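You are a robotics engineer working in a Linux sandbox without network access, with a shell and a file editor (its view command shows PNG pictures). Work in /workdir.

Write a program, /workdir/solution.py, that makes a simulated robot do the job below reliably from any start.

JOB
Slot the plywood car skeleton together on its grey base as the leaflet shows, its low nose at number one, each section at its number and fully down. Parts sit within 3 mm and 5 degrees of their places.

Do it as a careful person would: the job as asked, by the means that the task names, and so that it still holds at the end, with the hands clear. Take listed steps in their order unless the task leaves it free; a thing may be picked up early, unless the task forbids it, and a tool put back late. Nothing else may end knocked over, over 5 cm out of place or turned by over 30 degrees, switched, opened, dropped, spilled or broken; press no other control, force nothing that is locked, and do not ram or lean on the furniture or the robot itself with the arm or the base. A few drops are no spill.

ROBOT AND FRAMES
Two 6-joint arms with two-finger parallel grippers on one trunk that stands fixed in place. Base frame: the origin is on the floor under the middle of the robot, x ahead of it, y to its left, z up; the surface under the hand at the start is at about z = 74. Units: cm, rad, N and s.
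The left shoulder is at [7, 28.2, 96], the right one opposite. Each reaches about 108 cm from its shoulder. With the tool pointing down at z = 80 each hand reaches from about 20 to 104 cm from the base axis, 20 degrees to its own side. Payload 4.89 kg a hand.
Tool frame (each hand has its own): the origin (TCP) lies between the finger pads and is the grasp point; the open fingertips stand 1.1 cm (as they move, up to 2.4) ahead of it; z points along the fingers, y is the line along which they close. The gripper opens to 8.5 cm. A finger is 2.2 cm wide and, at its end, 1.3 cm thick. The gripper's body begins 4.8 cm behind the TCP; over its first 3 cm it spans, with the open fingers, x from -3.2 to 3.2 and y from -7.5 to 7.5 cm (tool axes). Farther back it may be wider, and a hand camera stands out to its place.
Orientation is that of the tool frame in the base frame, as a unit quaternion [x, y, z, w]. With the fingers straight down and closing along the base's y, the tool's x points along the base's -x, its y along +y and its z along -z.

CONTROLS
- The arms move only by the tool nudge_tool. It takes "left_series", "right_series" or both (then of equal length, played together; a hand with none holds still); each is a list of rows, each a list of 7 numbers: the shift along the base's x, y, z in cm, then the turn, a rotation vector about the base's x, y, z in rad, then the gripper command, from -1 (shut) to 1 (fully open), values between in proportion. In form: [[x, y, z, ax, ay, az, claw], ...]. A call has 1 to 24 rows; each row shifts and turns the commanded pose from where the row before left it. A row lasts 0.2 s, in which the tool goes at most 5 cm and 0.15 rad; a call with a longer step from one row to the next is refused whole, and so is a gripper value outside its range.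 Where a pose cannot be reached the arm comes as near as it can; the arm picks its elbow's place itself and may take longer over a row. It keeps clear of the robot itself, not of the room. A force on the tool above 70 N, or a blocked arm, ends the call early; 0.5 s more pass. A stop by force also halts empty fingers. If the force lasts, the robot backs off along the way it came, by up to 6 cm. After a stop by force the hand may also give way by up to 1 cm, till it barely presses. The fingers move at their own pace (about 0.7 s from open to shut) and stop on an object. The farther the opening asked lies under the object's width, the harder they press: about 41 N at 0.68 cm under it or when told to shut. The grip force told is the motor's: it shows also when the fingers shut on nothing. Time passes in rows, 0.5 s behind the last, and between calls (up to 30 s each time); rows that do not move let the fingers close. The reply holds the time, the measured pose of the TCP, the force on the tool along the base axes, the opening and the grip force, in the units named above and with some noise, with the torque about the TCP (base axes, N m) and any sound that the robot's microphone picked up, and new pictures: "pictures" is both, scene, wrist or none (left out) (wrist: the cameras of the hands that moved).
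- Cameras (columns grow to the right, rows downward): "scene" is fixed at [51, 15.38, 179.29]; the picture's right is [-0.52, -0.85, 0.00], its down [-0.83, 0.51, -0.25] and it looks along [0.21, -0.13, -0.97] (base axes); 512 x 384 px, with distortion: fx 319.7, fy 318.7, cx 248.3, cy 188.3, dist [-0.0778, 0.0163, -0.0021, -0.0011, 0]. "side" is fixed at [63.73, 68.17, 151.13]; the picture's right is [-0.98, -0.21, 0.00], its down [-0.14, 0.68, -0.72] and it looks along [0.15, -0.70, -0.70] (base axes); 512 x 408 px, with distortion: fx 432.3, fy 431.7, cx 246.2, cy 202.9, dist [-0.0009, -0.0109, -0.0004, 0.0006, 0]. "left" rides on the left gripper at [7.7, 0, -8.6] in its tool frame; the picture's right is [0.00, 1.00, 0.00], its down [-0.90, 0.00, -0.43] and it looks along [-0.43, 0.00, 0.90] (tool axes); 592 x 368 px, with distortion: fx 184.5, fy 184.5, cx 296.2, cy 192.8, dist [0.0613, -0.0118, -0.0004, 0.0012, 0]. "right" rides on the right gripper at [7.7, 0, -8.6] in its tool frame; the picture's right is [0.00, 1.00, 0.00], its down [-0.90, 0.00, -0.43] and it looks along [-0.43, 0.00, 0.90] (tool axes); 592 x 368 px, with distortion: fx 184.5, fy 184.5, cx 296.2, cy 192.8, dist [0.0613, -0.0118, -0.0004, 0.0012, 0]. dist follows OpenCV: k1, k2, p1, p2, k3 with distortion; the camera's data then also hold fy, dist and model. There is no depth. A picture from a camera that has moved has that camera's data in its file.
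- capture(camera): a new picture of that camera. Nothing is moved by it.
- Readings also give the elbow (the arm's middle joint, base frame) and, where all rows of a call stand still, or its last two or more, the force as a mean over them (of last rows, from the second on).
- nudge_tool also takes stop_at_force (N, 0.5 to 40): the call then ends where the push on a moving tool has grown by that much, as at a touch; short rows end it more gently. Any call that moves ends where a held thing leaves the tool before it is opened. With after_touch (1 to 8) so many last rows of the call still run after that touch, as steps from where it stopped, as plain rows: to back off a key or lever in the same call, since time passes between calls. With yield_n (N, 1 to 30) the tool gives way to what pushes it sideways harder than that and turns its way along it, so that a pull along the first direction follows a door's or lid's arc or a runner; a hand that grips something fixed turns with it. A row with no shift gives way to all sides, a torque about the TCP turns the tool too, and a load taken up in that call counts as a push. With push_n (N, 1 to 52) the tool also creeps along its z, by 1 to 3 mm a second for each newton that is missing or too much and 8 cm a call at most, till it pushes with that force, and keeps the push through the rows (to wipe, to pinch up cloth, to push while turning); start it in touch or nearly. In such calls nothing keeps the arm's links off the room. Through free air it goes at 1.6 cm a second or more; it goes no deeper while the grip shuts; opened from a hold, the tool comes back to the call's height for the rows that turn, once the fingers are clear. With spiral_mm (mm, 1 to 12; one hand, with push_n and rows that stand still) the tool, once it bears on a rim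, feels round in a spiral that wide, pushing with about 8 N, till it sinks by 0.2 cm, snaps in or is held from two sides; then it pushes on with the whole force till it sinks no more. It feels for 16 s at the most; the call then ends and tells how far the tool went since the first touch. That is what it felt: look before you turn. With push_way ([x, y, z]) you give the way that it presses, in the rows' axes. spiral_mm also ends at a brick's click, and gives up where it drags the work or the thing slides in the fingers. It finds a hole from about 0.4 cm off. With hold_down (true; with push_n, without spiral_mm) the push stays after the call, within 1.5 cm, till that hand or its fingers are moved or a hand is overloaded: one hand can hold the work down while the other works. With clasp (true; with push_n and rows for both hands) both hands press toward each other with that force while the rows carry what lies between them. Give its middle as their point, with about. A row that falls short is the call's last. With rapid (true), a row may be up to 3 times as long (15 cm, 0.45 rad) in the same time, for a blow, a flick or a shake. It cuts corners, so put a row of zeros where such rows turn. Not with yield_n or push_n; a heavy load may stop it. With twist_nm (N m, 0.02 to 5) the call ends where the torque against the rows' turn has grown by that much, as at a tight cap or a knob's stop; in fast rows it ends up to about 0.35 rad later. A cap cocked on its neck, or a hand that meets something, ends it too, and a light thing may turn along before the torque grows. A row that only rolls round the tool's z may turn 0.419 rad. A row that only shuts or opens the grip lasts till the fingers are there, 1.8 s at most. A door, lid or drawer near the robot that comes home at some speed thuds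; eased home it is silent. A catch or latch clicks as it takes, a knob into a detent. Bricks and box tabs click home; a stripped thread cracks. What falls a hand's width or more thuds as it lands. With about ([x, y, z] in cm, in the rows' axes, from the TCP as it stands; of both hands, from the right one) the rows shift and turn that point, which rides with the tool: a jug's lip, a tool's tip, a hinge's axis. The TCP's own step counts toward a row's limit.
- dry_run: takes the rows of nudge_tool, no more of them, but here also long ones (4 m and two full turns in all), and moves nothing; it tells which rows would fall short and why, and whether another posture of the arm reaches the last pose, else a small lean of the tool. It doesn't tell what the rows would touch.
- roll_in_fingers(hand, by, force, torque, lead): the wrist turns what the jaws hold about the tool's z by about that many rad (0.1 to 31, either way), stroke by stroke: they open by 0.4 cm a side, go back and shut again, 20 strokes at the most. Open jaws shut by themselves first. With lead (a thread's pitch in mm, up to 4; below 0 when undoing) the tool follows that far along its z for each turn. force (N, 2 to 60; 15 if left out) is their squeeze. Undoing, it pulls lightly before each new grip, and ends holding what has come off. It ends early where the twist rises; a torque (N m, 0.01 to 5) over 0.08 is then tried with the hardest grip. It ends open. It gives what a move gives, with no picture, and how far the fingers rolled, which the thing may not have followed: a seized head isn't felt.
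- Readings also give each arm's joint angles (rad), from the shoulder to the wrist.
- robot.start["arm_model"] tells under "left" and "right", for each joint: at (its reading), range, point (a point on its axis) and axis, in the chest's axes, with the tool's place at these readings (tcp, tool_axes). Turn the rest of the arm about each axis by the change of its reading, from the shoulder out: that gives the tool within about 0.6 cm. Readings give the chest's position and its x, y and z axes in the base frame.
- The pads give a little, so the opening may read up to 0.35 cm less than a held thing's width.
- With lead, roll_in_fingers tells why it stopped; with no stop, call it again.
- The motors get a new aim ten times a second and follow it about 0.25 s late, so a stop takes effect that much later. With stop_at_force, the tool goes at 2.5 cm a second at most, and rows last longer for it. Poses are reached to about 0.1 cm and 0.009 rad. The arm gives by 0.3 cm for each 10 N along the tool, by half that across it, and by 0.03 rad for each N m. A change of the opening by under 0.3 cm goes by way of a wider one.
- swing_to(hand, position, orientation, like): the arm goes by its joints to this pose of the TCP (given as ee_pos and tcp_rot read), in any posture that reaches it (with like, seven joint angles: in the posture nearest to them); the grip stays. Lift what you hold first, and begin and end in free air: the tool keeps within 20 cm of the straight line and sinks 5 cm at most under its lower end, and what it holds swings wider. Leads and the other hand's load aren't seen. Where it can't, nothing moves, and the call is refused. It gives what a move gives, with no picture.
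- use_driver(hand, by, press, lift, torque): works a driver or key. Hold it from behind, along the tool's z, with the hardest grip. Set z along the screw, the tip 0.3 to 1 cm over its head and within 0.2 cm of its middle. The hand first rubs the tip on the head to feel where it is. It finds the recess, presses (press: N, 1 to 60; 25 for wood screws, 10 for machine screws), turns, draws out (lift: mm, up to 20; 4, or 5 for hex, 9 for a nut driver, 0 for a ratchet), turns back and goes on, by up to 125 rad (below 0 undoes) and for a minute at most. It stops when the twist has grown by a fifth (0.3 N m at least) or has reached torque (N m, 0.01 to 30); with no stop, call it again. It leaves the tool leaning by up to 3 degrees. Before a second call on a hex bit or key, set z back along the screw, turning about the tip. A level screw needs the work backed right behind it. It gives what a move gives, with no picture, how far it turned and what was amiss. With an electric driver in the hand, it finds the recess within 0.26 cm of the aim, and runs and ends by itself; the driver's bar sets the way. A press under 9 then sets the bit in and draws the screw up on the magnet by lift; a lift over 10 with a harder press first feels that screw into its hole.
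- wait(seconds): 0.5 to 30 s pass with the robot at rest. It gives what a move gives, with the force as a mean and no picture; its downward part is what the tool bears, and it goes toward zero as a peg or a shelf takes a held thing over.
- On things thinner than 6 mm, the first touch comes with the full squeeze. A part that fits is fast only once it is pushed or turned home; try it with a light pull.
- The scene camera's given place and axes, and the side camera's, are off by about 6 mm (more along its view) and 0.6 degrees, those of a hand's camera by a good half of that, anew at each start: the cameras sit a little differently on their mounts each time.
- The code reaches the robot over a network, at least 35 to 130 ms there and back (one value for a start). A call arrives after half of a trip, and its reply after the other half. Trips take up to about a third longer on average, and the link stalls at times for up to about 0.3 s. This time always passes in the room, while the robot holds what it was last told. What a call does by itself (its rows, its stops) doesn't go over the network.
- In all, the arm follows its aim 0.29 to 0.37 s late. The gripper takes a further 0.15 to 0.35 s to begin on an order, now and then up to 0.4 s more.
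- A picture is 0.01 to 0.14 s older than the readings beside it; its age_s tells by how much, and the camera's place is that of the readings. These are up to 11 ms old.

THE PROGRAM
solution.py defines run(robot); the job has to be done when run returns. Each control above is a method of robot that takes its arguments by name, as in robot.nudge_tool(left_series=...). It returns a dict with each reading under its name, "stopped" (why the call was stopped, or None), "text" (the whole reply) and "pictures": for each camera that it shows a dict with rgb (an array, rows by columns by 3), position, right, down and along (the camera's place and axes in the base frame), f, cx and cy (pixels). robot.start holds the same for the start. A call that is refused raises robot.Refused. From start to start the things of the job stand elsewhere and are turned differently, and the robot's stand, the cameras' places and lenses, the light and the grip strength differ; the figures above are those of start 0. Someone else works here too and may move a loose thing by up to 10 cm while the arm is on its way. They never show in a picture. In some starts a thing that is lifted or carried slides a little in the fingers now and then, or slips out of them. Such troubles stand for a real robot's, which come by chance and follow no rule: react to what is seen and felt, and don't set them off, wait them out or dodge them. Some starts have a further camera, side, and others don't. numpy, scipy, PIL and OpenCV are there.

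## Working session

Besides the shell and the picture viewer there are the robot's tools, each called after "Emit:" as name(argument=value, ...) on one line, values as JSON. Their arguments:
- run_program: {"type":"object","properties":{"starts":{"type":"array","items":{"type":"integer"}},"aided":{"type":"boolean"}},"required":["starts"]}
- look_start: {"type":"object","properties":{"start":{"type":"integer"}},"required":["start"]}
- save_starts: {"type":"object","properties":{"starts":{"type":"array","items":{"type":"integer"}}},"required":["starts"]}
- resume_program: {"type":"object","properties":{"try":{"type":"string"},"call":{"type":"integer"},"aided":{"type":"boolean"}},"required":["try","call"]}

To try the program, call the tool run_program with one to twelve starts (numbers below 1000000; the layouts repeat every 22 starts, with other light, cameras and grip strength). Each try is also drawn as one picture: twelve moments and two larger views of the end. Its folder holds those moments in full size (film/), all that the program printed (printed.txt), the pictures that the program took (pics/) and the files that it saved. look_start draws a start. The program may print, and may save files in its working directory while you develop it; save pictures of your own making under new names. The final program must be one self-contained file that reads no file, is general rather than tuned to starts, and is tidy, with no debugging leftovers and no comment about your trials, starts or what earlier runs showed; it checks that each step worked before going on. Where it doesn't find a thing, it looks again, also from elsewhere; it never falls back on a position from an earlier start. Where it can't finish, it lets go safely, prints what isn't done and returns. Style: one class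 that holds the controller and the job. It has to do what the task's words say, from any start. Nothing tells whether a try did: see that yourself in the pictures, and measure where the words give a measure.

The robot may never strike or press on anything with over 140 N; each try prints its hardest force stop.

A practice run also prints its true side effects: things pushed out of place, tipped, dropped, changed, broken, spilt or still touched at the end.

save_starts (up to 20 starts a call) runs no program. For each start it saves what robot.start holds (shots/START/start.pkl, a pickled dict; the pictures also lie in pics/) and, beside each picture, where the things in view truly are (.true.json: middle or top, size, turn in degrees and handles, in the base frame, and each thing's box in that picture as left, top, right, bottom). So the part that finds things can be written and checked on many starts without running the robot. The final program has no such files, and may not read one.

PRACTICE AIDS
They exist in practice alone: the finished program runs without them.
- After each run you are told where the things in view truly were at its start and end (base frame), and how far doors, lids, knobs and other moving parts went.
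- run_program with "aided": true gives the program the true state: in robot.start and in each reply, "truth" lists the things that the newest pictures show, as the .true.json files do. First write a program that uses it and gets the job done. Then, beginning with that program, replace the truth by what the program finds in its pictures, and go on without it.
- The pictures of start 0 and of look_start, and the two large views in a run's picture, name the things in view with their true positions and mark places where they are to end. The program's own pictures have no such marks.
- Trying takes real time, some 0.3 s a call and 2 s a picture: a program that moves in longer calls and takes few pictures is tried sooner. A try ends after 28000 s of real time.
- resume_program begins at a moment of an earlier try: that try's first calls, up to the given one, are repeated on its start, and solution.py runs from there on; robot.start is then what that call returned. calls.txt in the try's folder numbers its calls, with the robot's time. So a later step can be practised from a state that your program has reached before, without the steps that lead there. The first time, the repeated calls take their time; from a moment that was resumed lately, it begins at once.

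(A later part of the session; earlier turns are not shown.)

Emit:
run_program(starts=[61,62,63,66,69,74,77,80,71,73,75,79])

```text
start 61: the program ran to its end; ended at 956 s after 391 calls; force stops 0; side effects: none; picture: runs/028_start61/film.png
truly, at the start (base frame, cm): wooden wheel disc middle [98.2, -29.5, 76.7], turned 116.0 degrees; wooden wheel disc middle [72.4, -40.7, 76.7], turned 0.0 degrees; wooden wheel disc middle [95.3, -39.0, 76.7], turned 100.0 degrees; wooden wheel disc middle [89.0, -40.7, 76.7], turned 120.0 degrees; plywood side profile middle [87.1, -4.5, 80.7], turned -90.0 degrees; plywood side profile middle [92.6, -4.5, 80.7], turned -90.0 degrees; plywood section middle [69.7, 24.5, 77.6], turned -90.0 degrees; plywood section middle [79.1, 24.5, 78.1], turned -90.0 degrees; plywood section middle [93.2, 24.5, 79.4], turned -90.0 degrees; plywood section middle [83.8, 24.5, 80.1], turned -90.0 degrees; plywood section middle [88.5, 24.5, 79.9], turned -90.0 degrees; plywood section middle [74.4, 24.5, 79.5], turned -90.0 degrees; plywood section middle [65.0, 24.5, 78.7], turned -90.0 degrees; grey skeleton base middle [72.0, -4.5, 76.7], turned -90.0 degrees; skeleton project board middle [79.1, -1.0, 75.7], turned -90.0 degrees
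truly, at the end (base frame, cm): wooden wheel disc middle [79.4, -15.0, 78.7], turned -90.0 degrees; wooden wheel disc middle [79.4, 6.0, 78.7], turned 90.0 degrees; wooden wheel disc middle [66.6, -14.9, 78.7], turned 90.0 degrees; wooden wheel disc middle [66.6, 6.1, 78.7], turned -90.0 degrees; plywood side profile middle [76.0, -4.4, 81.9], turned -90.0 degrees; plywood side profile middle [70.0, -4.4, 81.9], turned -90.0 degrees; plywood section middle [73.0, 8.2, 80.0], turned 180.0 degrees; plywood section middle [73.0, 4.0, 80.5], turned 180.0 degrees; plywood section middle [73.0, -0.2, 81.8], turned 180.0 degrees; plywood section middle [73.0, -4.4, 82.5], turned 180.0 degrees; plywood section middle [73.0, -8.6, 82.3], turned 180.0 degrees; plywood section middle [73.0, -12.8, 81.9], turned 180.0 degrees; plywood section middle [73.0, -17.0, 81.1], turned 180.0 degrees
calls | 391 | time | 955.8

start 62: the program ran to its end; ended at 942 s after 381 calls; force stops 0; side effects: none; picture: runs/028_start62/film.png
truly, at the start (base frame, cm): wooden wheel disc middle [83.8, -8.5, 77.5], turned 84.0 degrees; wooden wheel disc middle [66.2, -29.3, 76.7], turned 134.0 degrees; wooden wheel disc middle [84.0, -15.1, 77.5], turned 7.0 degrees; wooden wheel disc middle [97.5, 9.6, 76.7], turned -98.0 degrees; plywood side profile middle [87.1, 5.5, 80.7], turned -90.0 degrees; plywood side profile middle [92.6, 5.5, 80.7], turned -90.0 degrees; plywood section middle [69.7, 34.5, 77.6], turned -90.0 degrees; plywood section middle [79.1, 34.5, 78.1], turned -90.0 degrees; plywood section middle [93.2, 34.5, 79.4], turned -90.0 degrees; plywood section middle [83.8, 34.5, 80.1], turned -90.0 degrees; plywood section middle [88.5, 34.5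, 79.9], turned -90.0 degrees; plywood section middle [74.4, 34.5, 79.5], turned -90.0 degrees; plywood section middle [65.0, 34.5, 78.7], turned -90.0 degrees; grey skeleton base middle [72.0, 5.5, 76.7], turned -90.0 degrees; skeleton project board middle [79.1, 9.0, 75.7], turned -90.0 degrees
truly, at the end (base frame, cm): wooden wheel disc middle [79.3, 16.0, 78.7], turned -90.0 degrees; wooden wheel disc middle [66.6, 15.9, 78.7], turned -90.0 degrees; wooden wheel disc middle [79.3, -5.0, 78.7], turned 90.0 degrees; wooden wheel disc middle [66.6, -5.1, 78.7], turned -90.0 degrees; plywood side profile middle [76.0, 5.5, 81.9], turned -90.0 degrees; plywood side profile middle [70.0, 5.5, 81.9], turned -90.0 degrees; plywood section middle [72.9, 18.1, 80.0], turned 180.0 degrees; plywood section middle [72.9, 13.9, 80.5], turned 180.0 degrees; plywood section middle [72.9, 9.7, 81.8], turned 180.0 degrees; plywood section middle [72.9, 5.5, 82.5], turned 180.0 degrees; plywood section middle [73.0, 1.3, 82.3], turned 180.0 degrees; plywood section middle [73.0, -2.9, 81.9], turned 180.0 degrees; plywood section middle [73.0, -7.1, 81.1], turned 180.0 degrees
calls | 381 | time | 942.0

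start 63: the program ran to its end; ended at 959 s after 393 calls; force stops 0; side effects: none; picture: runs/028_start63/film.png
truly, at the start (base frame, cm): wooden wheel disc middle [64.2, -34.8, 76.7], turned 16.0 degrees; wooden wheel disc middle [72.7, -28.9, 77.5], turned 89.0 degrees; wooden wheel disc middle [101.1, -28.0, 76.7], turned -86.0 degrees; wooden wheel disc middle [82.6, -34.3, 76.7], turned 26.0 degrees; plywood side profile middle [87.1, 0.5, 80.7], turned -90.0 degrees; plywood side profile middle [92.6, 0.5, 80.7], turned -90.0 degrees; plywood section middle [69.7, 29.5, 77.6], turned -90.0 degrees; plywood section middle [79.1, 29.5, 78.1], turned -90.0 degrees; plywood section middle [93.2, 29.5, 79.4], turned -90.0 degrees; plywood section middle [83.8, 29.5, 80.1], turned -90.0 degrees; plywood section middle [88.5, 29.5, 79.9], turned -90.0 degrees; plywood section middle [74.4, 29.5, 79.5], turned -90.0 degrees; plywood section middle [65.0, 29.5, 78.7], turned -90.0 degrees; grey skeleton base middle [72.0, 0.5, 76.7], turned -90.0 degrees; skeleton project board middle [79.1, 4.0, 75.7], turned -90.0 degrees
truly, at the end (base frame, cm): wooden wheel disc middle [66.6, 11.0, 78.7], turned -90.0 degrees; wooden wheel disc middle [79.4, -10.1, 78.7], turned 90.0 degrees; wooden wheel disc middle [66.5, -10.1, 78.7], turned -90.0 degrees; wooden wheel disc middle [79.4, 11.0, 78.7], turned -90.0 degrees; plywood side profile middle [76.0, 0.4, 81.9], turned -90.0 degrees; plywood side profile middle [70.0, 0.4, 81.9], turned -90.0 degrees; plywood section middle [73.0, 13.0, 80.0], turned -180.0 degrees; plywood section middle [73.0, 8.8, 80.5], turned -180.0 degrees; plywood section middle [73.0, 4.6, 81.8], turned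 180.0 degrees; plywood section middle [73.0, 0.4, 82.5], turned -180.0 degrees; plywood section middle [73.0, -3.8, 82.3], turned -180.0 degrees; plywood section middle [73.0, -8.0, 81.9], turned -180.0 degrees; plywood section middle [73.0, -12.2, 81.1], turned -180.0 degrees
calls | 393 | time | 958.5

start 66: the program ran to its end; ended at 898 s after 380 calls; force stops 0; side effects: none; picture: runs/028_start66/film.png
truly, at the start (base frame, cm): wooden wheel disc middle [65.5, -23.4, 77.5], turned -131.0 degrees; wooden wheel disc middle [75.5, -35.8, 74.7], turned 178.0 degrees; wooden wheel disc middle [93.9, -26.0, 77.5], turned 57.0 degrees; wooden wheel disc middle [91.1, -35.2, 76.7], turned 86.0 degrees; plywood side profile middle [87.1, 0.5, 80.7], turned -90.0 degrees; plywood side profile middle [92.6, 0.5, 80.7], turned -90.0 degrees; plywood section middle [69.7, 29.5, 77.6], turned -90.0 degrees; plywood section middle [79.1, 29.5, 78.1], turned -90.0 degrees; plywood section middle [93.2, 29.5, 79.4], turned -90.0 degrees; plywood section middle [83.8, 29.5, 80.1], turned -90.0 degrees; plywood section middle [88.5, 29.5, 79.9], turned -90.0 degrees; plywood section middle [74.4, 29.5, 79.5], turned -90.0 degrees; plywood section middle [65.0, 29.5, 78.7], turned -90.0 degrees; grey skeleton base middle [72.0, 0.5, 76.7], turned -90.0 degrees
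truly, at the end (base frame, cm): wooden wheel disc middle [79.4, 10.9, 78.7], turned 90.0 degrees; wooden wheel disc middle [66.6, -10.0, 78.7], turned 91.0 degrees; wooden wheel disc middle [79.4, -10.2, 78.7], turned -90.0 degrees; wooden wheel disc middle [66.6, 11.0, 78.7], turned -90.0 degrees; plywood side profile middle [76.0, 0.4, 81.9], turned -90.0 degrees; plywood side profile middle [70.0, 0.4, 81.9], turned -90.0 degrees; plywood section middle [72.9, 13.0, 80.0], turned -180.0 degrees; plywood section middle [72.9, 8.9, 80.5], turned -180.0 degrees; plywood section middle [72.9, 4.7, 81.8], turned -180.0 degrees; plywood section middle [72.9, 0.5, 82.5], turned -180.0 degrees; plywood section middle [72.9, -3.8, 82.3], turned -180.0 degrees; plywood section middle [73.0, -7.9, 81.9], turned -180.0 degrees; plywood section middle [73.0, -12.2, 81.1], turned -180.0 degrees
calls | 380 | time | 897.8

start 69: the program ran to its end; ended at 997 s after 417 calls; force stops 0; side effects: none; picture: runs/028_start69/film.png
truly, at the start (base frame, cm): wooden wheel disc middle [64.4, -44.8, 76.7], turned 24.0 degrees; wooden wheel disc middle [94.3, -33.0, 77.5], turned -99.0 degrees; wooden wheel disc middle [100.5, -11.3, 76.7], turned -120.0 degrees; wooden wheel disc middle [78.0, -32.2, 77.5], turned -151.0 degrees; plywood side profile middle [87.1, -9.5, 80.7], turned -90.0 degrees; plywood side profile middle [92.6, -9.5, 80.7], turned -90.0 degrees; plywood section middle [69.7, 19.5, 77.6], turned -90.0 degrees; plywood section middle [79.1, 19.5, 78.1], turned -90.0 degrees; plywood section middle [93.2, 19.5, 79.4], turned -90.0 degrees; plywood section middle [83.8, 19.5, 80.1], turned -90.0 degrees; plywood section middle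 [88.5, 19.5, 79.9], turned -90.0 degrees; plywood section middle [74.4, 19.5, 79.5], turned -90.0 degrees; plywood section middle [65.0, 19.5, 78.7], turned -90.0 degrees; grey skeleton base middle [72.0, -9.5, 76.7], turned -90.0 degrees; skeleton project board middle [79.1, -6.0, 75.7], turned -90.0 degrees
truly, at the end (base frame, cm): wooden wheel disc middle [79.4, 1.0, 78.7], turned 90.0 degrees; wooden wheel disc middle [66.6, 1.0, 78.7], turned -90.0 degrees; wooden wheel disc middle [66.6, -20.1, 78.7], turned -90.0 degrees; wooden wheel disc middle [79.3, -20.0, 78.7], turned -90.0 degrees; plywood side profile middle [76.0, -9.6, 81.9], turned -90.0 degrees; plywood side profile middle [70.0, -9.6, 81.9], turned -90.0 degrees; plywood section middle [72.9, 3.0, 80.0], turned -180.0 degrees; plywood section middle [72.9, -1.2, 80.5], turned -180.0 degrees; plywood section middle [72.9, -5.3, 81.8], turned -180.0 degrees; plywood section middle [72.9, -9.5, 82.5], turned -180.0 degrees; plywood section middle [73.0, -13.8, 82.3], turned -180.0 degrees; plywood section middle [73.0, -17.9, 81.9], turned -179.0 degrees; plywood section middle [73.0, -22.2, 81.1], turned -179.0 degrees
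calls | 417 | time | 997.4 | place_plate ('it slipped out of the fingers')

start 74: the program ran to its end; ended at 1225 s after 522 calls; force stops 0; side effects: none; picture: runs/028_start74/film.png
truly, at the start (base frame, cm): wooden wheel disc middle [60.0, -32.6, 76.7], turned -78.0 degrees; wooden wheel disc middle [79.3, -33.7, 77.5], turned -4.0 degrees; wooden wheel disc middle [102.3, -24.8, 74.7], turned -106.0 degrees; wooden wheel disc middle [90.1, 1.2, 77.5], turned -92.0 degrees; plywood side profile middle [87.1, -4.5, 80.7], turned -90.0 degrees; plywood side profile middle [92.6, -4.5, 80.7], turned -90.0 degrees; plywood section middle [69.7, 24.5, 77.6], turned -90.0 degrees; plywood section middle [79.1, 24.5, 78.1], turned -90.0 degrees; plywood section middle [93.2, 24.5, 79.4], turned -90.0 degrees; plywood section middle [83.8, 24.5, 80.1], turned -90.0 degrees; plywood section middle [88.5, 24.5, 79.9], turned -90.0 degrees; plywood section middle [74.4, 24.5, 79.5], turned -90.0 degrees; plywood section middle [65.0, 24.5, 78.7], turned -90.0 degrees; grey skeleton base middle [72.0, -4.5, 76.7], turned -90.0 degrees; skeleton project board middle [79.1, -1.0, 75.7], turned -90.0 degrees
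truly, at the end (base frame, cm): wooden wheel disc middle [79.4, 6.1, 78.7], turned 90.0 degrees; wooden wheel disc middle [79.4, -15.0, 78.7], turned 90.0 degrees; wooden wheel disc middle [66.6, 6.0, 78.7], turned 90.0 degrees; wooden wheel disc middle [66.6, -15.0, 78.7], turned 90.0 degrees; plywood side profile middle [76.0, -4.5, 81.9], turned -90.0 degrees; plywood side profile middle [70.0, -4.5, 81.9], turned -90.0 degrees; plywood section middle [73.0, 8.1, 80.0], turned -180.0 degrees; plywood section middle [73.0, 3.9, 80.5], turned 180.0 degrees; plywood section middle [73.0, -0.3, 81.8], turned 180.0 degrees; plywood section middle [73.0, -4.5, 82.5], turned 180.0 degrees; plywood section middle [73.0, -8.7, 82.3], turned 180.0 degrees; plywood section middle [73.0, -12.9, 81.9], turned 180.0 degrees; plywood section middle [73.0, -17.1, 81.1], turned 180.0 degrees
calls | 522 | time | 1224.9 | place_plate ('it does not sit in its place') | place_plate ('the fingers met something on their way down') | place_wheel ('it did not go down') | place_wheel ('it did not go down') | place_plate ('it does not sit in its place')

start 77: the program ran to its end; ended at 1072 s after 447 calls; force stops 0; side effects: none; picture: runs/028_start77/film.png
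truly, at the start (base frame, cm): wooden wheel disc middle [94.1, -33.6, 77.5], turned 3.0 degrees; wooden wheel disc middle [66.7, -31.0, 77.5], turned 12.0 degrees; wooden wheel disc middle [79.2, -35.5, 77.5], turned -109.0 degrees; wooden wheel disc middle [96.1, -17.7, 77.5], turned 76.0 degrees; plywood side profile middle [87.1, -9.5, 80.7], turned -90.0 degrees; plywood side profile middle [92.6, -9.5, 80.7], turned -90.0 degrees; plywood section middle [69.7, 19.5, 77.6], turned -90.0 degrees; plywood section middle [79.1, 19.5, 78.1], turned -90.0 degrees; plywood section middle [93.2, 19.5, 79.4], turned -90.0 degrees; plywood section middle [83.8, 19.5, 80.1], turned -90.0 degrees; plywood section middle [88.5, 19.5, 79.9], turned -90.0 degrees; plywood section middle [74.4, 19.5, 79.5], turned -90.0 degrees; plywood section middle [65.0, 19.5, 78.7], turned -90.0 degrees; grey skeleton base middle [72.0, -9.5, 76.7], turned -90.0 degrees; skeleton project board middle [79.1, -6.0, 75.7], turned -90.0 degrees
truly, at the end (base frame, cm): wooden wheel disc middle [66.6, 0.9, 78.7], turned 90.0 degrees; wooden wheel disc middle [79.4, 1.0, 78.7], turned 90.0 degrees; wooden wheel disc middle [79.3, -20.1, 78.7], turned -90.0 degrees; wooden wheel disc middle [66.6, -20.1, 78.7], turned -90.0 degrees; plywood side profile middle [76.0, -9.6, 81.9], turned -90.0 degrees; plywood side profile middle [70.0, -9.6, 81.9], turned -90.0 degrees; plywood section middle [72.9, 3.0, 80.0], turned -180.0 degrees; plywood section middle [72.9, -1.2, 80.5], turned -180.0 degrees; plywood section middle [72.9, -5.4, 81.8], turned -180.0 degrees; plywood section middle [72.9, -9.5, 82.5], turned -180.0 degrees; plywood section middle [73.0, -13.8, 82.3], turned -180.0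 degrees; plywood section middle [73.0, -17.9, 81.9], turned -180.0 degrees; plywood section middle [73.0, -22.1, 81.1], turned -180.0 degrees
calls | 447 | time | 1072.2 | place_plate ('it does not sit in its place') | place_wheel ('it did not go down') | place_wheel ('it does not sit in its pocket')

start 80: the program ran to its end; ended at 974 s after 397 calls; force stops 0; side effects: none; picture: runs/028_start80/film.png
truly, at the start (base frame, cm): wooden wheel disc middle [70.2, -43.3, 76.7], turned 55.0 degrees; wooden wheel disc middle [102.6, -22.2, 76.7], turned 40.0 degrees; wooden wheel disc middle [59.8, -13.3, 76.7], turned -88.0 degrees; wooden wheel disc middle [103.0, -32.1, 76.7], turned 5.0 degrees; plywood side profile middle [87.1, -9.5, 80.7], turned -90.0 degrees; plywood side profile middle [92.6, -9.5, 80.7], turned -90.0 degrees; plywood section middle [69.7, 19.5, 77.6], turned -90.0 degrees; plywood section middle [79.1, 19.5, 78.1], turned -90.0 degrees; plywood section middle [93.2, 19.5, 79.4], turned -90.0 degrees; plywood section middle [83.8, 19.5, 80.1], turned -90.0 degrees; plywood section middle [88.5, 19.5, 79.9], turned -90.0 degrees; plywood section middle [74.4, 19.5, 79.5], turned -90.0 degrees; plywood section middle [65.0, 19.5, 78.7], turned -90.0 degrees; grey skeleton base middle [72.0, -9.5, 76.7], turned -90.0 degrees; skeleton project board middle [79.1, -6.0, 75.7], turned -90.0 degrees
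truly, at the end (base frame, cm): wooden wheel disc middle [79.4, -20.1, 78.7], turned -90.0 degrees; wooden wheel disc middle [66.6, -20.0, 78.7], turned 90.0 degrees; wooden wheel disc middle [79.4, 0.9, 78.7], turned -90.0 degrees; wooden wheel disc middle [66.6, 1.0, 78.7], turned 90.0 degrees; plywood side profile middle [76.0, -9.6, 81.9], turned -90.0 degrees; plywood side profile middle [70.0, -9.6, 81.9], turned -90.0 degrees; plywood section middle [73.0, 3.1, 80.0], turned -180.0 degrees; plywood section middle [73.0, -1.1, 80.5], turned -180.0 degrees; plywood section middle [73.0, -5.3, 81.8], turned -180.0 degrees; plywood section middle [73.0, -9.6, 82.5], turned -180.0 degrees; plywood section middle [73.0, -13.8, 82.3], turned -180.0 degrees; plywood section middle [73.0, -17.9, 81.9], turned -180.0 degrees; plywood section middle [73.0, -22.1, 81.1], turned 180.0 degrees
calls | 397 | time | 974.1

start 71: the program ran to its end; ended at 949 s after 385 calls; force stops 0; side effects: none; picture: runs/028_start71/film.png
truly, at the start (base frame, cm): wooden wheel disc middle [64.1, -35.1, 76.7], turned 119.0 degrees; wooden wheel disc middle [94.7, -27.3, 77.5], turned 9.0 degrees; wooden wheel disc middle [83.8, -35.9, 76.7], turned -117.0 degrees; wooden wheel disc middle [88.0, -29.0, 77.5], turned 50.0 degrees; plywood side profile middle [87.1, 0.5, 80.7], turned -90.0 degrees; plywood side profile middle [92.6, 0.5, 80.7], turned -90.0 degrees; plywood section middle [69.7, 29.5, 77.6], turned -90.0 degrees; plywood section middle [79.1, 29.5, 78.1], turned -90.0 degrees; plywood section middle [93.2, 29.5, 79.4], turned -90.0 degrees; plywood section middle [83.8, 29.5, 80.1], turned -90.0 degrees; plywood section middle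 [88.5, 29.5, 79.9], turned -90.0 degrees; plywood section middle [74.4, 29.5, 79.5], turned -90.0 degrees; plywood section middle [65.0, 29.5, 78.7], turned -90.0 degrees; grey skeleton base middle [72.0, 0.5, 76.7], turned -90.0 degrees
truly, at the end (base frame, cm): wooden wheel disc middle [79.4, 10.9, 78.7], turned 91.0 degrees; wooden wheel disc middle [66.6, -10.1, 78.7], turned -90.0 degrees; wooden wheel disc middle [66.6, 10.9, 78.7], turned 90.0 degrees; wooden wheel disc middle [79.3, -10.0, 78.7], turned -90.0 degrees; plywood side profile middle [75.9, 0.5, 81.9], turned -90.0 degrees; plywood side profile middle [69.9, 0.5, 81.9], turned -90.0 degrees; plywood section middle [72.9, 13.1, 80.0], turned 180.0 degrees; plywood section middle [72.9, 8.9, 80.5], turned 180.0 degrees; plywood section middle [72.9, 4.7, 81.8], turned 180.0 degrees; plywood section middle [72.9, 0.5, 82.5], turned 180.0 degrees; plywood section middle [73.0, -3.7, 82.3], turned 180.0 degrees; plywood section middle [73.0, -7.9, 81.9], turned 180.0 degrees; plywood section middle [72.9, -12.1, 81.1], turned 180.0 degrees
calls | 385 | time | 948.5 | place_wheel ('it did not go down') | place_wheel ('it did not go down')

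start 73: the program ran to its end; ended at 933 s after 382 calls; force stops 0; side effects: none; picture: runs/028_start73/film.png
truly, at the start (base frame, cm): wooden wheel disc middle [79.1, -40.3, 76.7], turned -60.0 degrees; wooden wheel disc middle [102.2, -29.5, 76.7], turned 91.0 degrees; wooden wheel disc middle [67.9, -39.4, 76.7], turned -118.0 degrees; wooden wheel disc middle [70.4, -30.7, 77.5], turned 149.0 degrees; plywood side profile middle [87.1, -4.5, 80.7], turned -90.0 degrees; plywood side profile middle [92.6, -4.5, 80.7], turned -90.0 degrees; plywood section middle [69.7, 24.5, 77.6], turned -90.0 degrees; plywood section middle [79.1, 24.5, 78.1], turned -90.0 degrees; plywood section middle [93.2, 24.5, 79.4], turned -90.0 degrees; plywood section middle [83.8, 24.5, 80.1], turned -90.0 degrees; plywood section middle [88.5, 24.5, 79.9], turned -90.0 degrees; plywood section middle [74.4, 24.5, 79.5], turned -90.0 degrees; plywood section middle [65.0, 24.5, 78.7], turned -90.0 degrees; grey skeleton base middle [72.0, -4.5, 76.7], turned -90.0 degrees; skeleton project board middle [79.1, -1.0, 75.7], turned -90.0 degrees
truly, at the end (base frame, cm): wooden wheel disc middle [79.3, 6.1, 78.7], turned 90.0 degrees; wooden wheel disc middle [66.6, -15.0, 78.7], turned 90.0 degrees; wooden wheel disc middle [66.6, 6.1, 78.7], turned -90.0 degrees; wooden wheel disc middle [79.3, -15.1, 78.7], turned 90.0 degrees; plywood side profile middle [75.9, -4.5, 81.9], turned -90.0 degrees; plywood side profile middle [69.9, -4.5, 81.9], turned -90.0 degrees; plywood section middle [72.9, 8.1, 80.0], turned -180.0 degrees; plywood section middle [72.9, 3.9, 80.5], turned -180.0 degrees; plywood section middle [72.9, -0.3, 81.8], turned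 180.0 degrees; plywood section middle [72.9, -4.5, 82.5], turned -180.0 degrees; plywood section middle [72.9, -8.7, 82.3], turned -180.0 degrees; plywood section middle [72.9, -12.9, 81.9], turned 180.0 degrees; plywood section middle [72.9, -17.2, 81.1], turned -180.0 degrees
calls | 382 | time | 933.0

start 75: the program ran to its end; ended at 1036 s after 443 calls; force stops 0; side effects: none; picture: runs/028_start75/film.png
truly, at the start (base frame, cm): wooden wheel disc middle [62.6, -23.4, 77.5], turned -26.0 degrees; wooden wheel disc middle [78.2, -23.0, 77.5], turned 178.0 degrees; wooden wheel disc middle [80.9, -36.4, 76.7], turned -43.0 degrees; wooden wheel disc middle [97.5, -17.4, 76.7], turned -78.0 degrees; plywood side profile middle [87.1, 0.5, 80.7], turned -90.0 degrees; plywood side profile middle [92.6, 0.5, 80.7], turned -90.0 degrees; plywood section middle [69.7, 29.5, 77.6], turned -90.0 degrees; plywood section middle [79.1, 29.5, 78.1], turned -90.0 degrees; plywood section middle [93.2, 29.5, 79.4], turned -90.0 degrees; plywood section middle [83.8, 29.5, 80.1], turned -90.0 degrees; plywood section middle [88.5, 29.5, 79.9], turned -90.0 degrees; plywood section middle [74.4, 29.5, 79.5], turned -90.0 degrees; plywood section middle [65.0, 29.5, 78.7], turned -90.0 degrees; grey skeleton base middle [72.0, 0.5, 76.7], turned -90.0 degrees; skeleton project board middle [79.1, 4.0, 75.7], turned -90.0 degrees
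truly, at the end (base frame, cm): wooden wheel disc middle [66.6, 11.1, 78.7], turned 90.0 degrees; wooden wheel disc middle [79.3, -10.0, 78.7], turned -90.0 degrees; wooden wheel disc middle [79.4, 11.0, 78.7], turned 90.0 degrees; wooden wheel disc middle [66.6, -10.0, 78.7], turned -90.0 degrees; plywood side profile middle [76.0, 0.6, 81.9], turned -90.0 degrees; plywood side profile middle [70.0, 0.6, 81.9], turned -90.0 degrees; plywood section middle [73.0, 13.2, 80.0], turned -180.0 degrees; plywood section middle [73.0, 9.0, 80.5], turned -180.0 degrees; plywood section middle [73.0, 4.8, 81.8], turned 180.0 degrees; plywood section middle [73.0, 0.6, 82.5], turned -180.0 degrees; plywood section middle [73.0, -3.6, 82.3], turned 180.0 degrees; plywood section middle [73.0, -7.8, 81.9], turned 180.0 degrees; plywood section middle [73.0, -12.0, 81.1], turned 180.0 degrees
calls | 443 | time | 1035.9 | place_plate ('it does not sit in its place') | place_plate ('it slipped out of the fingers')

start 79: the program ran to its end; ended at 933 s after 383 calls; force stops 0; side effects: none; picture: runs/028_start79/film.png
truly, at the start (base frame, cm): wooden wheel disc middle [69.2, -21.1, 77.5], turned -16.0 degrees; wooden wheel disc middle [93.2, -34.6, 76.7], turned -142.0 degrees; wooden wheel disc middle [84.0, -35.3, 76.7], turned -96.0 degrees; wooden wheel disc middle [80.1, -28.5, 77.5], turned 68.0 degrees; plywood side profile middle [87.1, 0.5, 80.7], turned -90.0 degrees; plywood side profile middle [92.6, 0.5, 80.7], turned -90.0 degrees; plywood section middle [69.7, 29.5, 77.6], turned -90.0 degrees; plywood section middle [79.1, 29.5, 78.1], turned -90.0 degrees; plywood section middle [93.2, 29.5, 79.4], turned -90.0 degrees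; plywood section middle [83.8, 29.5, 80.1], turned -90.0 degrees; plywood section middle [88.5, 29.5, 79.9], turned -90.0 degrees; plywood section middle [74.4, 29.5, 79.5], turned -90.0 degrees; plywood section middle [65.0, 29.5, 78.7], turned -90.0 degrees; grey skeleton base middle [72.0, 0.5, 76.7], turned -90.0 degrees; skeleton project board middle [79.1, 4.0, 75.7], turned -90.0 degrees
truly, at the end (base frame, cm): wooden wheel disc middle [79.3, 10.9, 78.7], turned -90.0 degrees; wooden wheel disc middle [66.5, -10.0, 78.7], turned -90.0 degrees; wooden wheel disc middle [66.5, 10.8, 78.7], turned 89.0 degrees; wooden wheel disc middle [79.4, -10.1, 78.7], turned -90.0 degrees; plywood side profile middle [76.0, 0.4, 81.9], turned -90.0 degrees; plywood side profile middle [69.9, 0.4, 81.9], turned -90.0 degrees; plywood section middle [72.9, 13.0, 80.0], turned -180.0 degrees; plywood section middle [72.9, 8.8, 80.5], turned 180.0 degrees; plywood section middle [73.0, 4.6, 81.8], turned -180.0 degrees; plywood section middle [72.9, 0.4, 82.5], turned -180.0 degrees; plywood section middle [73.0, -3.8, 82.3], turned -180.0 degrees; plywood section middle [73.0, -8.0, 81.9], turned -180.0 degrees; plywood section middle [73.0, -12.2, 81.1], turned -180.0 degrees
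calls | 383 | time | 932.6
```

```bash
cd /workdir; cat w/ctx.sh; grep -n '^!!' runs/028_start*/log.txt | cut -c1-150
```

```text
#!/bin/sh
# ctx.sh RUN k before after : context of k-th setback
f=/workdir/runs/$1/log.txt; n=$(grep -n "^!! " $f | sed -n "$2p" | cut -d: -f1); sed -n "$((n-$3)),$((n+$4))p" $f | cut -c1-${5:-200}
runs/028_start69/log.txt:1020:!! place_plate RuntimeError('it slipped out of the fingers')
runs/028_start71/log.txt:694:!! place_wheel RuntimeError('it did not go down')
runs/028_start71/log.txt:705:!! place_wheel RuntimeError('it did not go down')
runs/028_start74/log.txt:414:!! place_plate RuntimeError('it does not sit in its place')
runs/028_start74/log.txt:806:!! place_plate RuntimeError('the fingers met something on their way down')
runs/028_start74/log.txt:1618:!! place_wheel RuntimeError('it did not go down')
runs/028_start74/log.txt:1630:!! place_wheel RuntimeError('it did not go down')
runs/028_start74/log.txt:2027:!! place_plate RuntimeError('it does not sit in its place')
runs/028_start75/log.txt:795:!! place_plate RuntimeError('it does not sit in its place')
runs/028_start75/log.txt:993:!! place_plate RuntimeError('it slipped out of the fingers')
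runs/028_start77/log.txt:429:!! place_plate RuntimeError('it does not sit in its place')
runs/028_start77/log.txt:816:!! place_wheel RuntimeError('it did not go down')
runs/028_start77/log.txt:836:!! place_wheel RuntimeError('it does not sit in its pocket')
```

```bash
cd /workdir && grep -n -B16 -A22 "^!! place_wheel" runs/028_start71/log.txt | cut -c1-260 | head -90
```

```text
678-#157 capture right
679-   fit_wheel  share 0.99 moved [ 0.   -0.07  0.01] [-0.59  0.    0.01]  at [ 11.78 -36.41   0.71] x[0.45, 0.89, -0.0] y[-0.89, 0.45, 0.0] z[0.0, -0.0, 1.0]
680-#158 t341 R n5 d[ 0.18  0.03 -2.2 ] r0.000 g7.2 {'stop_at_force': 5} -> [ 11.8  -36.33   3.88] F[-0.2, -0.1, 0.4] T[0.01, 0.0, -0.03] o7.25 0.0N
681-#159 t343 R n6 d[-0.   -0.07 -2.77] r0.000 g7.2 {'stop_at_force': 5} -> [ 11.77 -36.47   1.15] F[0.4, -0.1, -0.3] T[0.02, 0.02, 0.04] o7.25 0.0N
682-#160 t344 R n1 d[0. 0. 0.] r0.000 g4.4  -> [ 11.77 -36.47   1.17] F[-0.18, -0.04, 0.49] T[0.02, 0.02, 0.01] o5.36 25.6N
683-#161 t346 R n6 d[0.  0.  2.8] r0.000 g4.4 {'stop_at_force': 15} -> [ 11.75 -36.45   3.92] F[-0.3, 0.9, -1.2] T[0.04, 0.01, -0.03] o5.36 25.0N
684-#162 t354 R n23 d[-14.39   0.01   0.  ] r0.053 g4.4 {'stop_at_force': 5} -> [ -2.68 -36.44   3.94] F[-0.5, -1.5, -0.2] T[-0.02, 0.0, -0.01] o5.36 25.1N
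685-#163 t370 R n23 d[-2.7  35.96  3.3 ] r0.407 g4.4 {'stop_at_force': 5} -> [-5.45 -0.41  7.2 ] F[0.9, 0.4, -0.4] T[0.01, -0.04, 0.01] o5.36 25.1N
686-#164 t376 R n7 d[ 0.07 10.91 -1.15] r0.006 g4.4 {'stop_at_force': 5} -> [-5.24 10.49  6.11] F[-0.4, -0.9, -0.3] T[0.01, -0.01, 0.0] o5.36 25.4N
687-#165 t377 R n4 d[-0.15  0.01 -1.75] r0.000 g4.4 {'stop_at_force': 5} -> [-5.39 10.5   4.37] F[0.0, 0.5, -0.4] T[-0.02, 0.02, -0.01] o5.36 25.1N
688-#166 capture right
689-   fit_wheel  share 0.97 moved [-0.03  0.14  0.02] [ 0.7  -0.    0.32]  at [-5.55 10.46  3.93] x[-0.01, 1.0, 0.01] y[-1.0, -0.01, 0.01] z[0.01, -0.01, 1.0]
690-#167 t378 R n2 d[ 0.14  0.04 -0.03] r0.017 g4.4  -> [-5.25 10.46  4.34] F[0.6, 0.3, 0.1] T[0.02, 0.03, 0.02] o5.36 24.7N
691-#168 t380 R n3 d[ 0.   0.  -0.3] r0.000 g4.4  -> [-5.25 10.45  4.03] F[0.0, -0.22, -0.04] T[0.02, 0.0, 0.02] o5.36 24.8N
692-#169 t381 R n3 d[ 0.   0.  -0.3] r0.000 g4.4  -> [-5.23 10.47  3.98] F[-1.25, -0.31, 5.22] T[-0.07, -0.01, -0.03] o5.36 24.8N
693-#170 t382 R n3 d[-0.03  0.   -0.3 ] r0.000 g4.4  -> [-5.26 10.49  3.98] F[0.33, -1.58, 10.17] T[-0.03, -0.11, 0.01] o5.36 25.0N
694:!! place_wheel RuntimeError('it did not go down')
695-== place_wheel the near front wheel
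696-#171 t384 R n3 d[0.01 0.05 1.96] r0.005 g4.4 {'stop_at_force': 5} -> [-5.33 10.57  5.41] F[0.6, 0.0, 0.1] T[0.05, 0.01, -0.01] o5.36 25.3N
697-#172 t385 R n1 d[ 0.08 -0.03  0.53] r0.000 g4.4 {'stop_at_force': 5} -> [-5.26 10.51  5.84] F[0.1, 0.3, -0.7] T[-0.01, -0.01, -0.02] o5.36 25.1N
698-#173 t386 R n4 d[ 0.01  0.03 -1.5 ] r0.000 g4.4 {'stop_at_force': 5} -> [-5.29 10.58  4.48] F[-0.6, 0.2, 0.0] T[0.03, 0.0, -0.01] o5.36 24.8N
699-#174 capture right
700-   fit_wheel  share 0.94 moved [-0.03  0.09 -0.02] [ 1.34 -0.   -0.24]  at [-5.53 10.51  4.03] x[0.0, 1.0, -0.0] y[-1.0, 0.0, 0.03] z[0.03, 0.0, 1.0]
701-#175 t387 R n2 d[ 0.12 -0.02 -0.12] r0.028 g4.4  -> [-5.18 10.51  4.35] F[0.1, 0.3, -0.3] T[0.0, 0.02, 0.0] o5.36 24.6N
702-#176 t389 R n3 d[ 0.   0.  -0.3] r0.000 g4.4  -> [-5.1  10.57  4.  ] F[0.06, -0.08, -0.11] T[0.0, 0.0, 0.03] o5.36 24.5N
703-#177 t390 R n3 d[ 0.   0.  -0.3] r0.000 g4.4  -> [-5.09 10.58  3.97] F[-1.31, -0.75, 4.6] T[-0.02, -0.01, -0.04] o5.36 25.3N
704-#178 t391 R n3 d[-0.04 -0.01 -0.3 ] r0.000 g4.4  -> [-5.09 10.57  3.96] F[-1.11, -0.51, 10.42] T[-0.01, -0.04, 0.01] o5.36 24.8N
705:!! place_wheel RuntimeError('it did not go down')
706-== place_wheel the near front wheel
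707-#179 t400 R n23 d[-0.   -5.91  5.44] r0.000 g4.4 {'stop_at_force': 5} -> [-5.12  4.65  8.92] F[0.1, -0.2, -0.6] T[0.04, -0.03, -0.02] o5.36 24.7N
708-#180 t412 R n16 d[  0.03 -27.59  -0.74] r0.006 g4.4 {'stop_at_force': 5} -> [ -5.   -22.92   8.13] F[-0.1, 0.5, -0.1] T[0.02, -0.01, -0.01] o5.36 25.5N
709-#181 t417 R n24 d[-0.41 -0.31 -0.96] r2.032 g4.4 {'stop_at_force': 5} -> [ -5.54 -23.25   7.15] F[0.5, -1.2, 0.1] T[-0.02, -0.02, 0.0] o5.36 24.6N
710-#182 t429 R n23 d[-0.09 20.89  0.02] r1.112 g4.4 {'stop_at_force': 5} -> [-5.71 -2.31  7.08] F[0.4, 0.4, -0.7] T[0.01, -0.02, 0.0] o5.36 24.9N
711-#183 t435 R n8 d[ 0.09 12.75 -0.97] r0.006 g4.4 {'stop_at_force': 5} -> [-5.51 10.34  6.18] F[0.4, -0.1, 0.7] T[0.02, 0.02, -0.03] o5.36 24.9N
712-#184 t436 R n4 d[-0.12  0.1  -1.82] r0.000 g4.4 {'stop_at_force': 5} -> [-5.65 10.54  4.38] F[-0.5, -0.1, -1.1] T[0.03, 0.01, -0.04] o5.36 24.9N
713-#185 capture right
714-   fit_wheel  share 0.8 moved [ 0.09 -0.33  0.11] [-2.33  0.   -0.54]  at [-5.74 10.5   4.03] x[-0.02, -1.0, 0.01] y[1.0, -0.02, -0.04] z[0.04, 0.01, 1.0]
715-#186 t438 R n3 d[ 0.33 -0.01 -0.12] r0.042 g4.4  -> [-5.34 10.5   4.33] F[0.3, -0.7, -0.6] T[0.0, 0.0, 0.02] o5.36 24.6N
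716-#187 t439 R n3 d[ 0.   0.  -0.3] r0.000 g4.4  -> [-5.35 10.51  3.98] F[-0.01, -0.13, -0.48] T[0.0, 0.01, 0.01] o5.36 24.4N
717-#188 t440 R n3 d[ 0.   0.  -0.3] r0.000 g4.4  -> [-5.4  10.49  3.69] F[-0.58, -0.12, 0.16] T[-0.02, 0.0, -0.01] o5.36 25.1N
718-#189 t442 R n3 d[-0.01  0.   -0.3 ] r0.000 g4.4  -> [-5.39 10.49  3.37] F[-0.66, -0.03, -0.13] T[0.02, 0.01, 0.01] o5.36 25.1N
719-#190 t443 R n3 d[-0.01  0.   -0.3 ] r0.000 g4.4  -> [-5.38 10.57  3.1 ] F[-2.45, -0.42, 1.8] T[-0.01, 0.08, -0.07] o5.36 25.0N
720-#191 t444 R n1 d[0. 0. 0.] r0.000 g6.3  -> [-5.31 10.46  3.12] F[-0.63, 0.02, 0.53] T[-0.01, -0.02, 0.0] o6.33 0.1N
721-#192 t445 R n3 d[0. 0. 4.] r0.000 g6.3  -> [-5.35 10.58  7.05] F[0.7, 0.0, 0.1] T[0.0, 0.0, 0.04] o6.33 0.0N
722-#193 capture right
723-   fit_wheel  share 0.93 moved [ 0.03 -0.05 -0.  ] [-0.16 -0.    0.09]  at [-5.45 10.47  2.7 ] x[0.0, -1.0, -0.0] y[1.0, 0.0, -0.0] z[0.0, -0.0, 1.0]
724-== place_wheel the near rear wheel
725-   plan_wheel (2s) cost=1.9 width=5.4 gape=7.2 hand=right index=13 grip [-0.   -0.38  1.03] [ 0.    0.34 -0.94]
726-#194 t449 R n5 d[0.   0.   8.57] r0.000 g6.3  -> [-5.33 10.59 15.53] F[0.1, 0.8, -0.3] T[-0.02, 0.0, -0.01] o6.33 0.0N
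727-#195 t453 R n16 d[ 28.03 -38.77   0.1 ] r1.742 g7.2  -> [ 22.63 -28.01  15.93] F[-0.5, 0.1, -0.3] T[0.01, -0.01, 0.0] o7.18 0.0N
```

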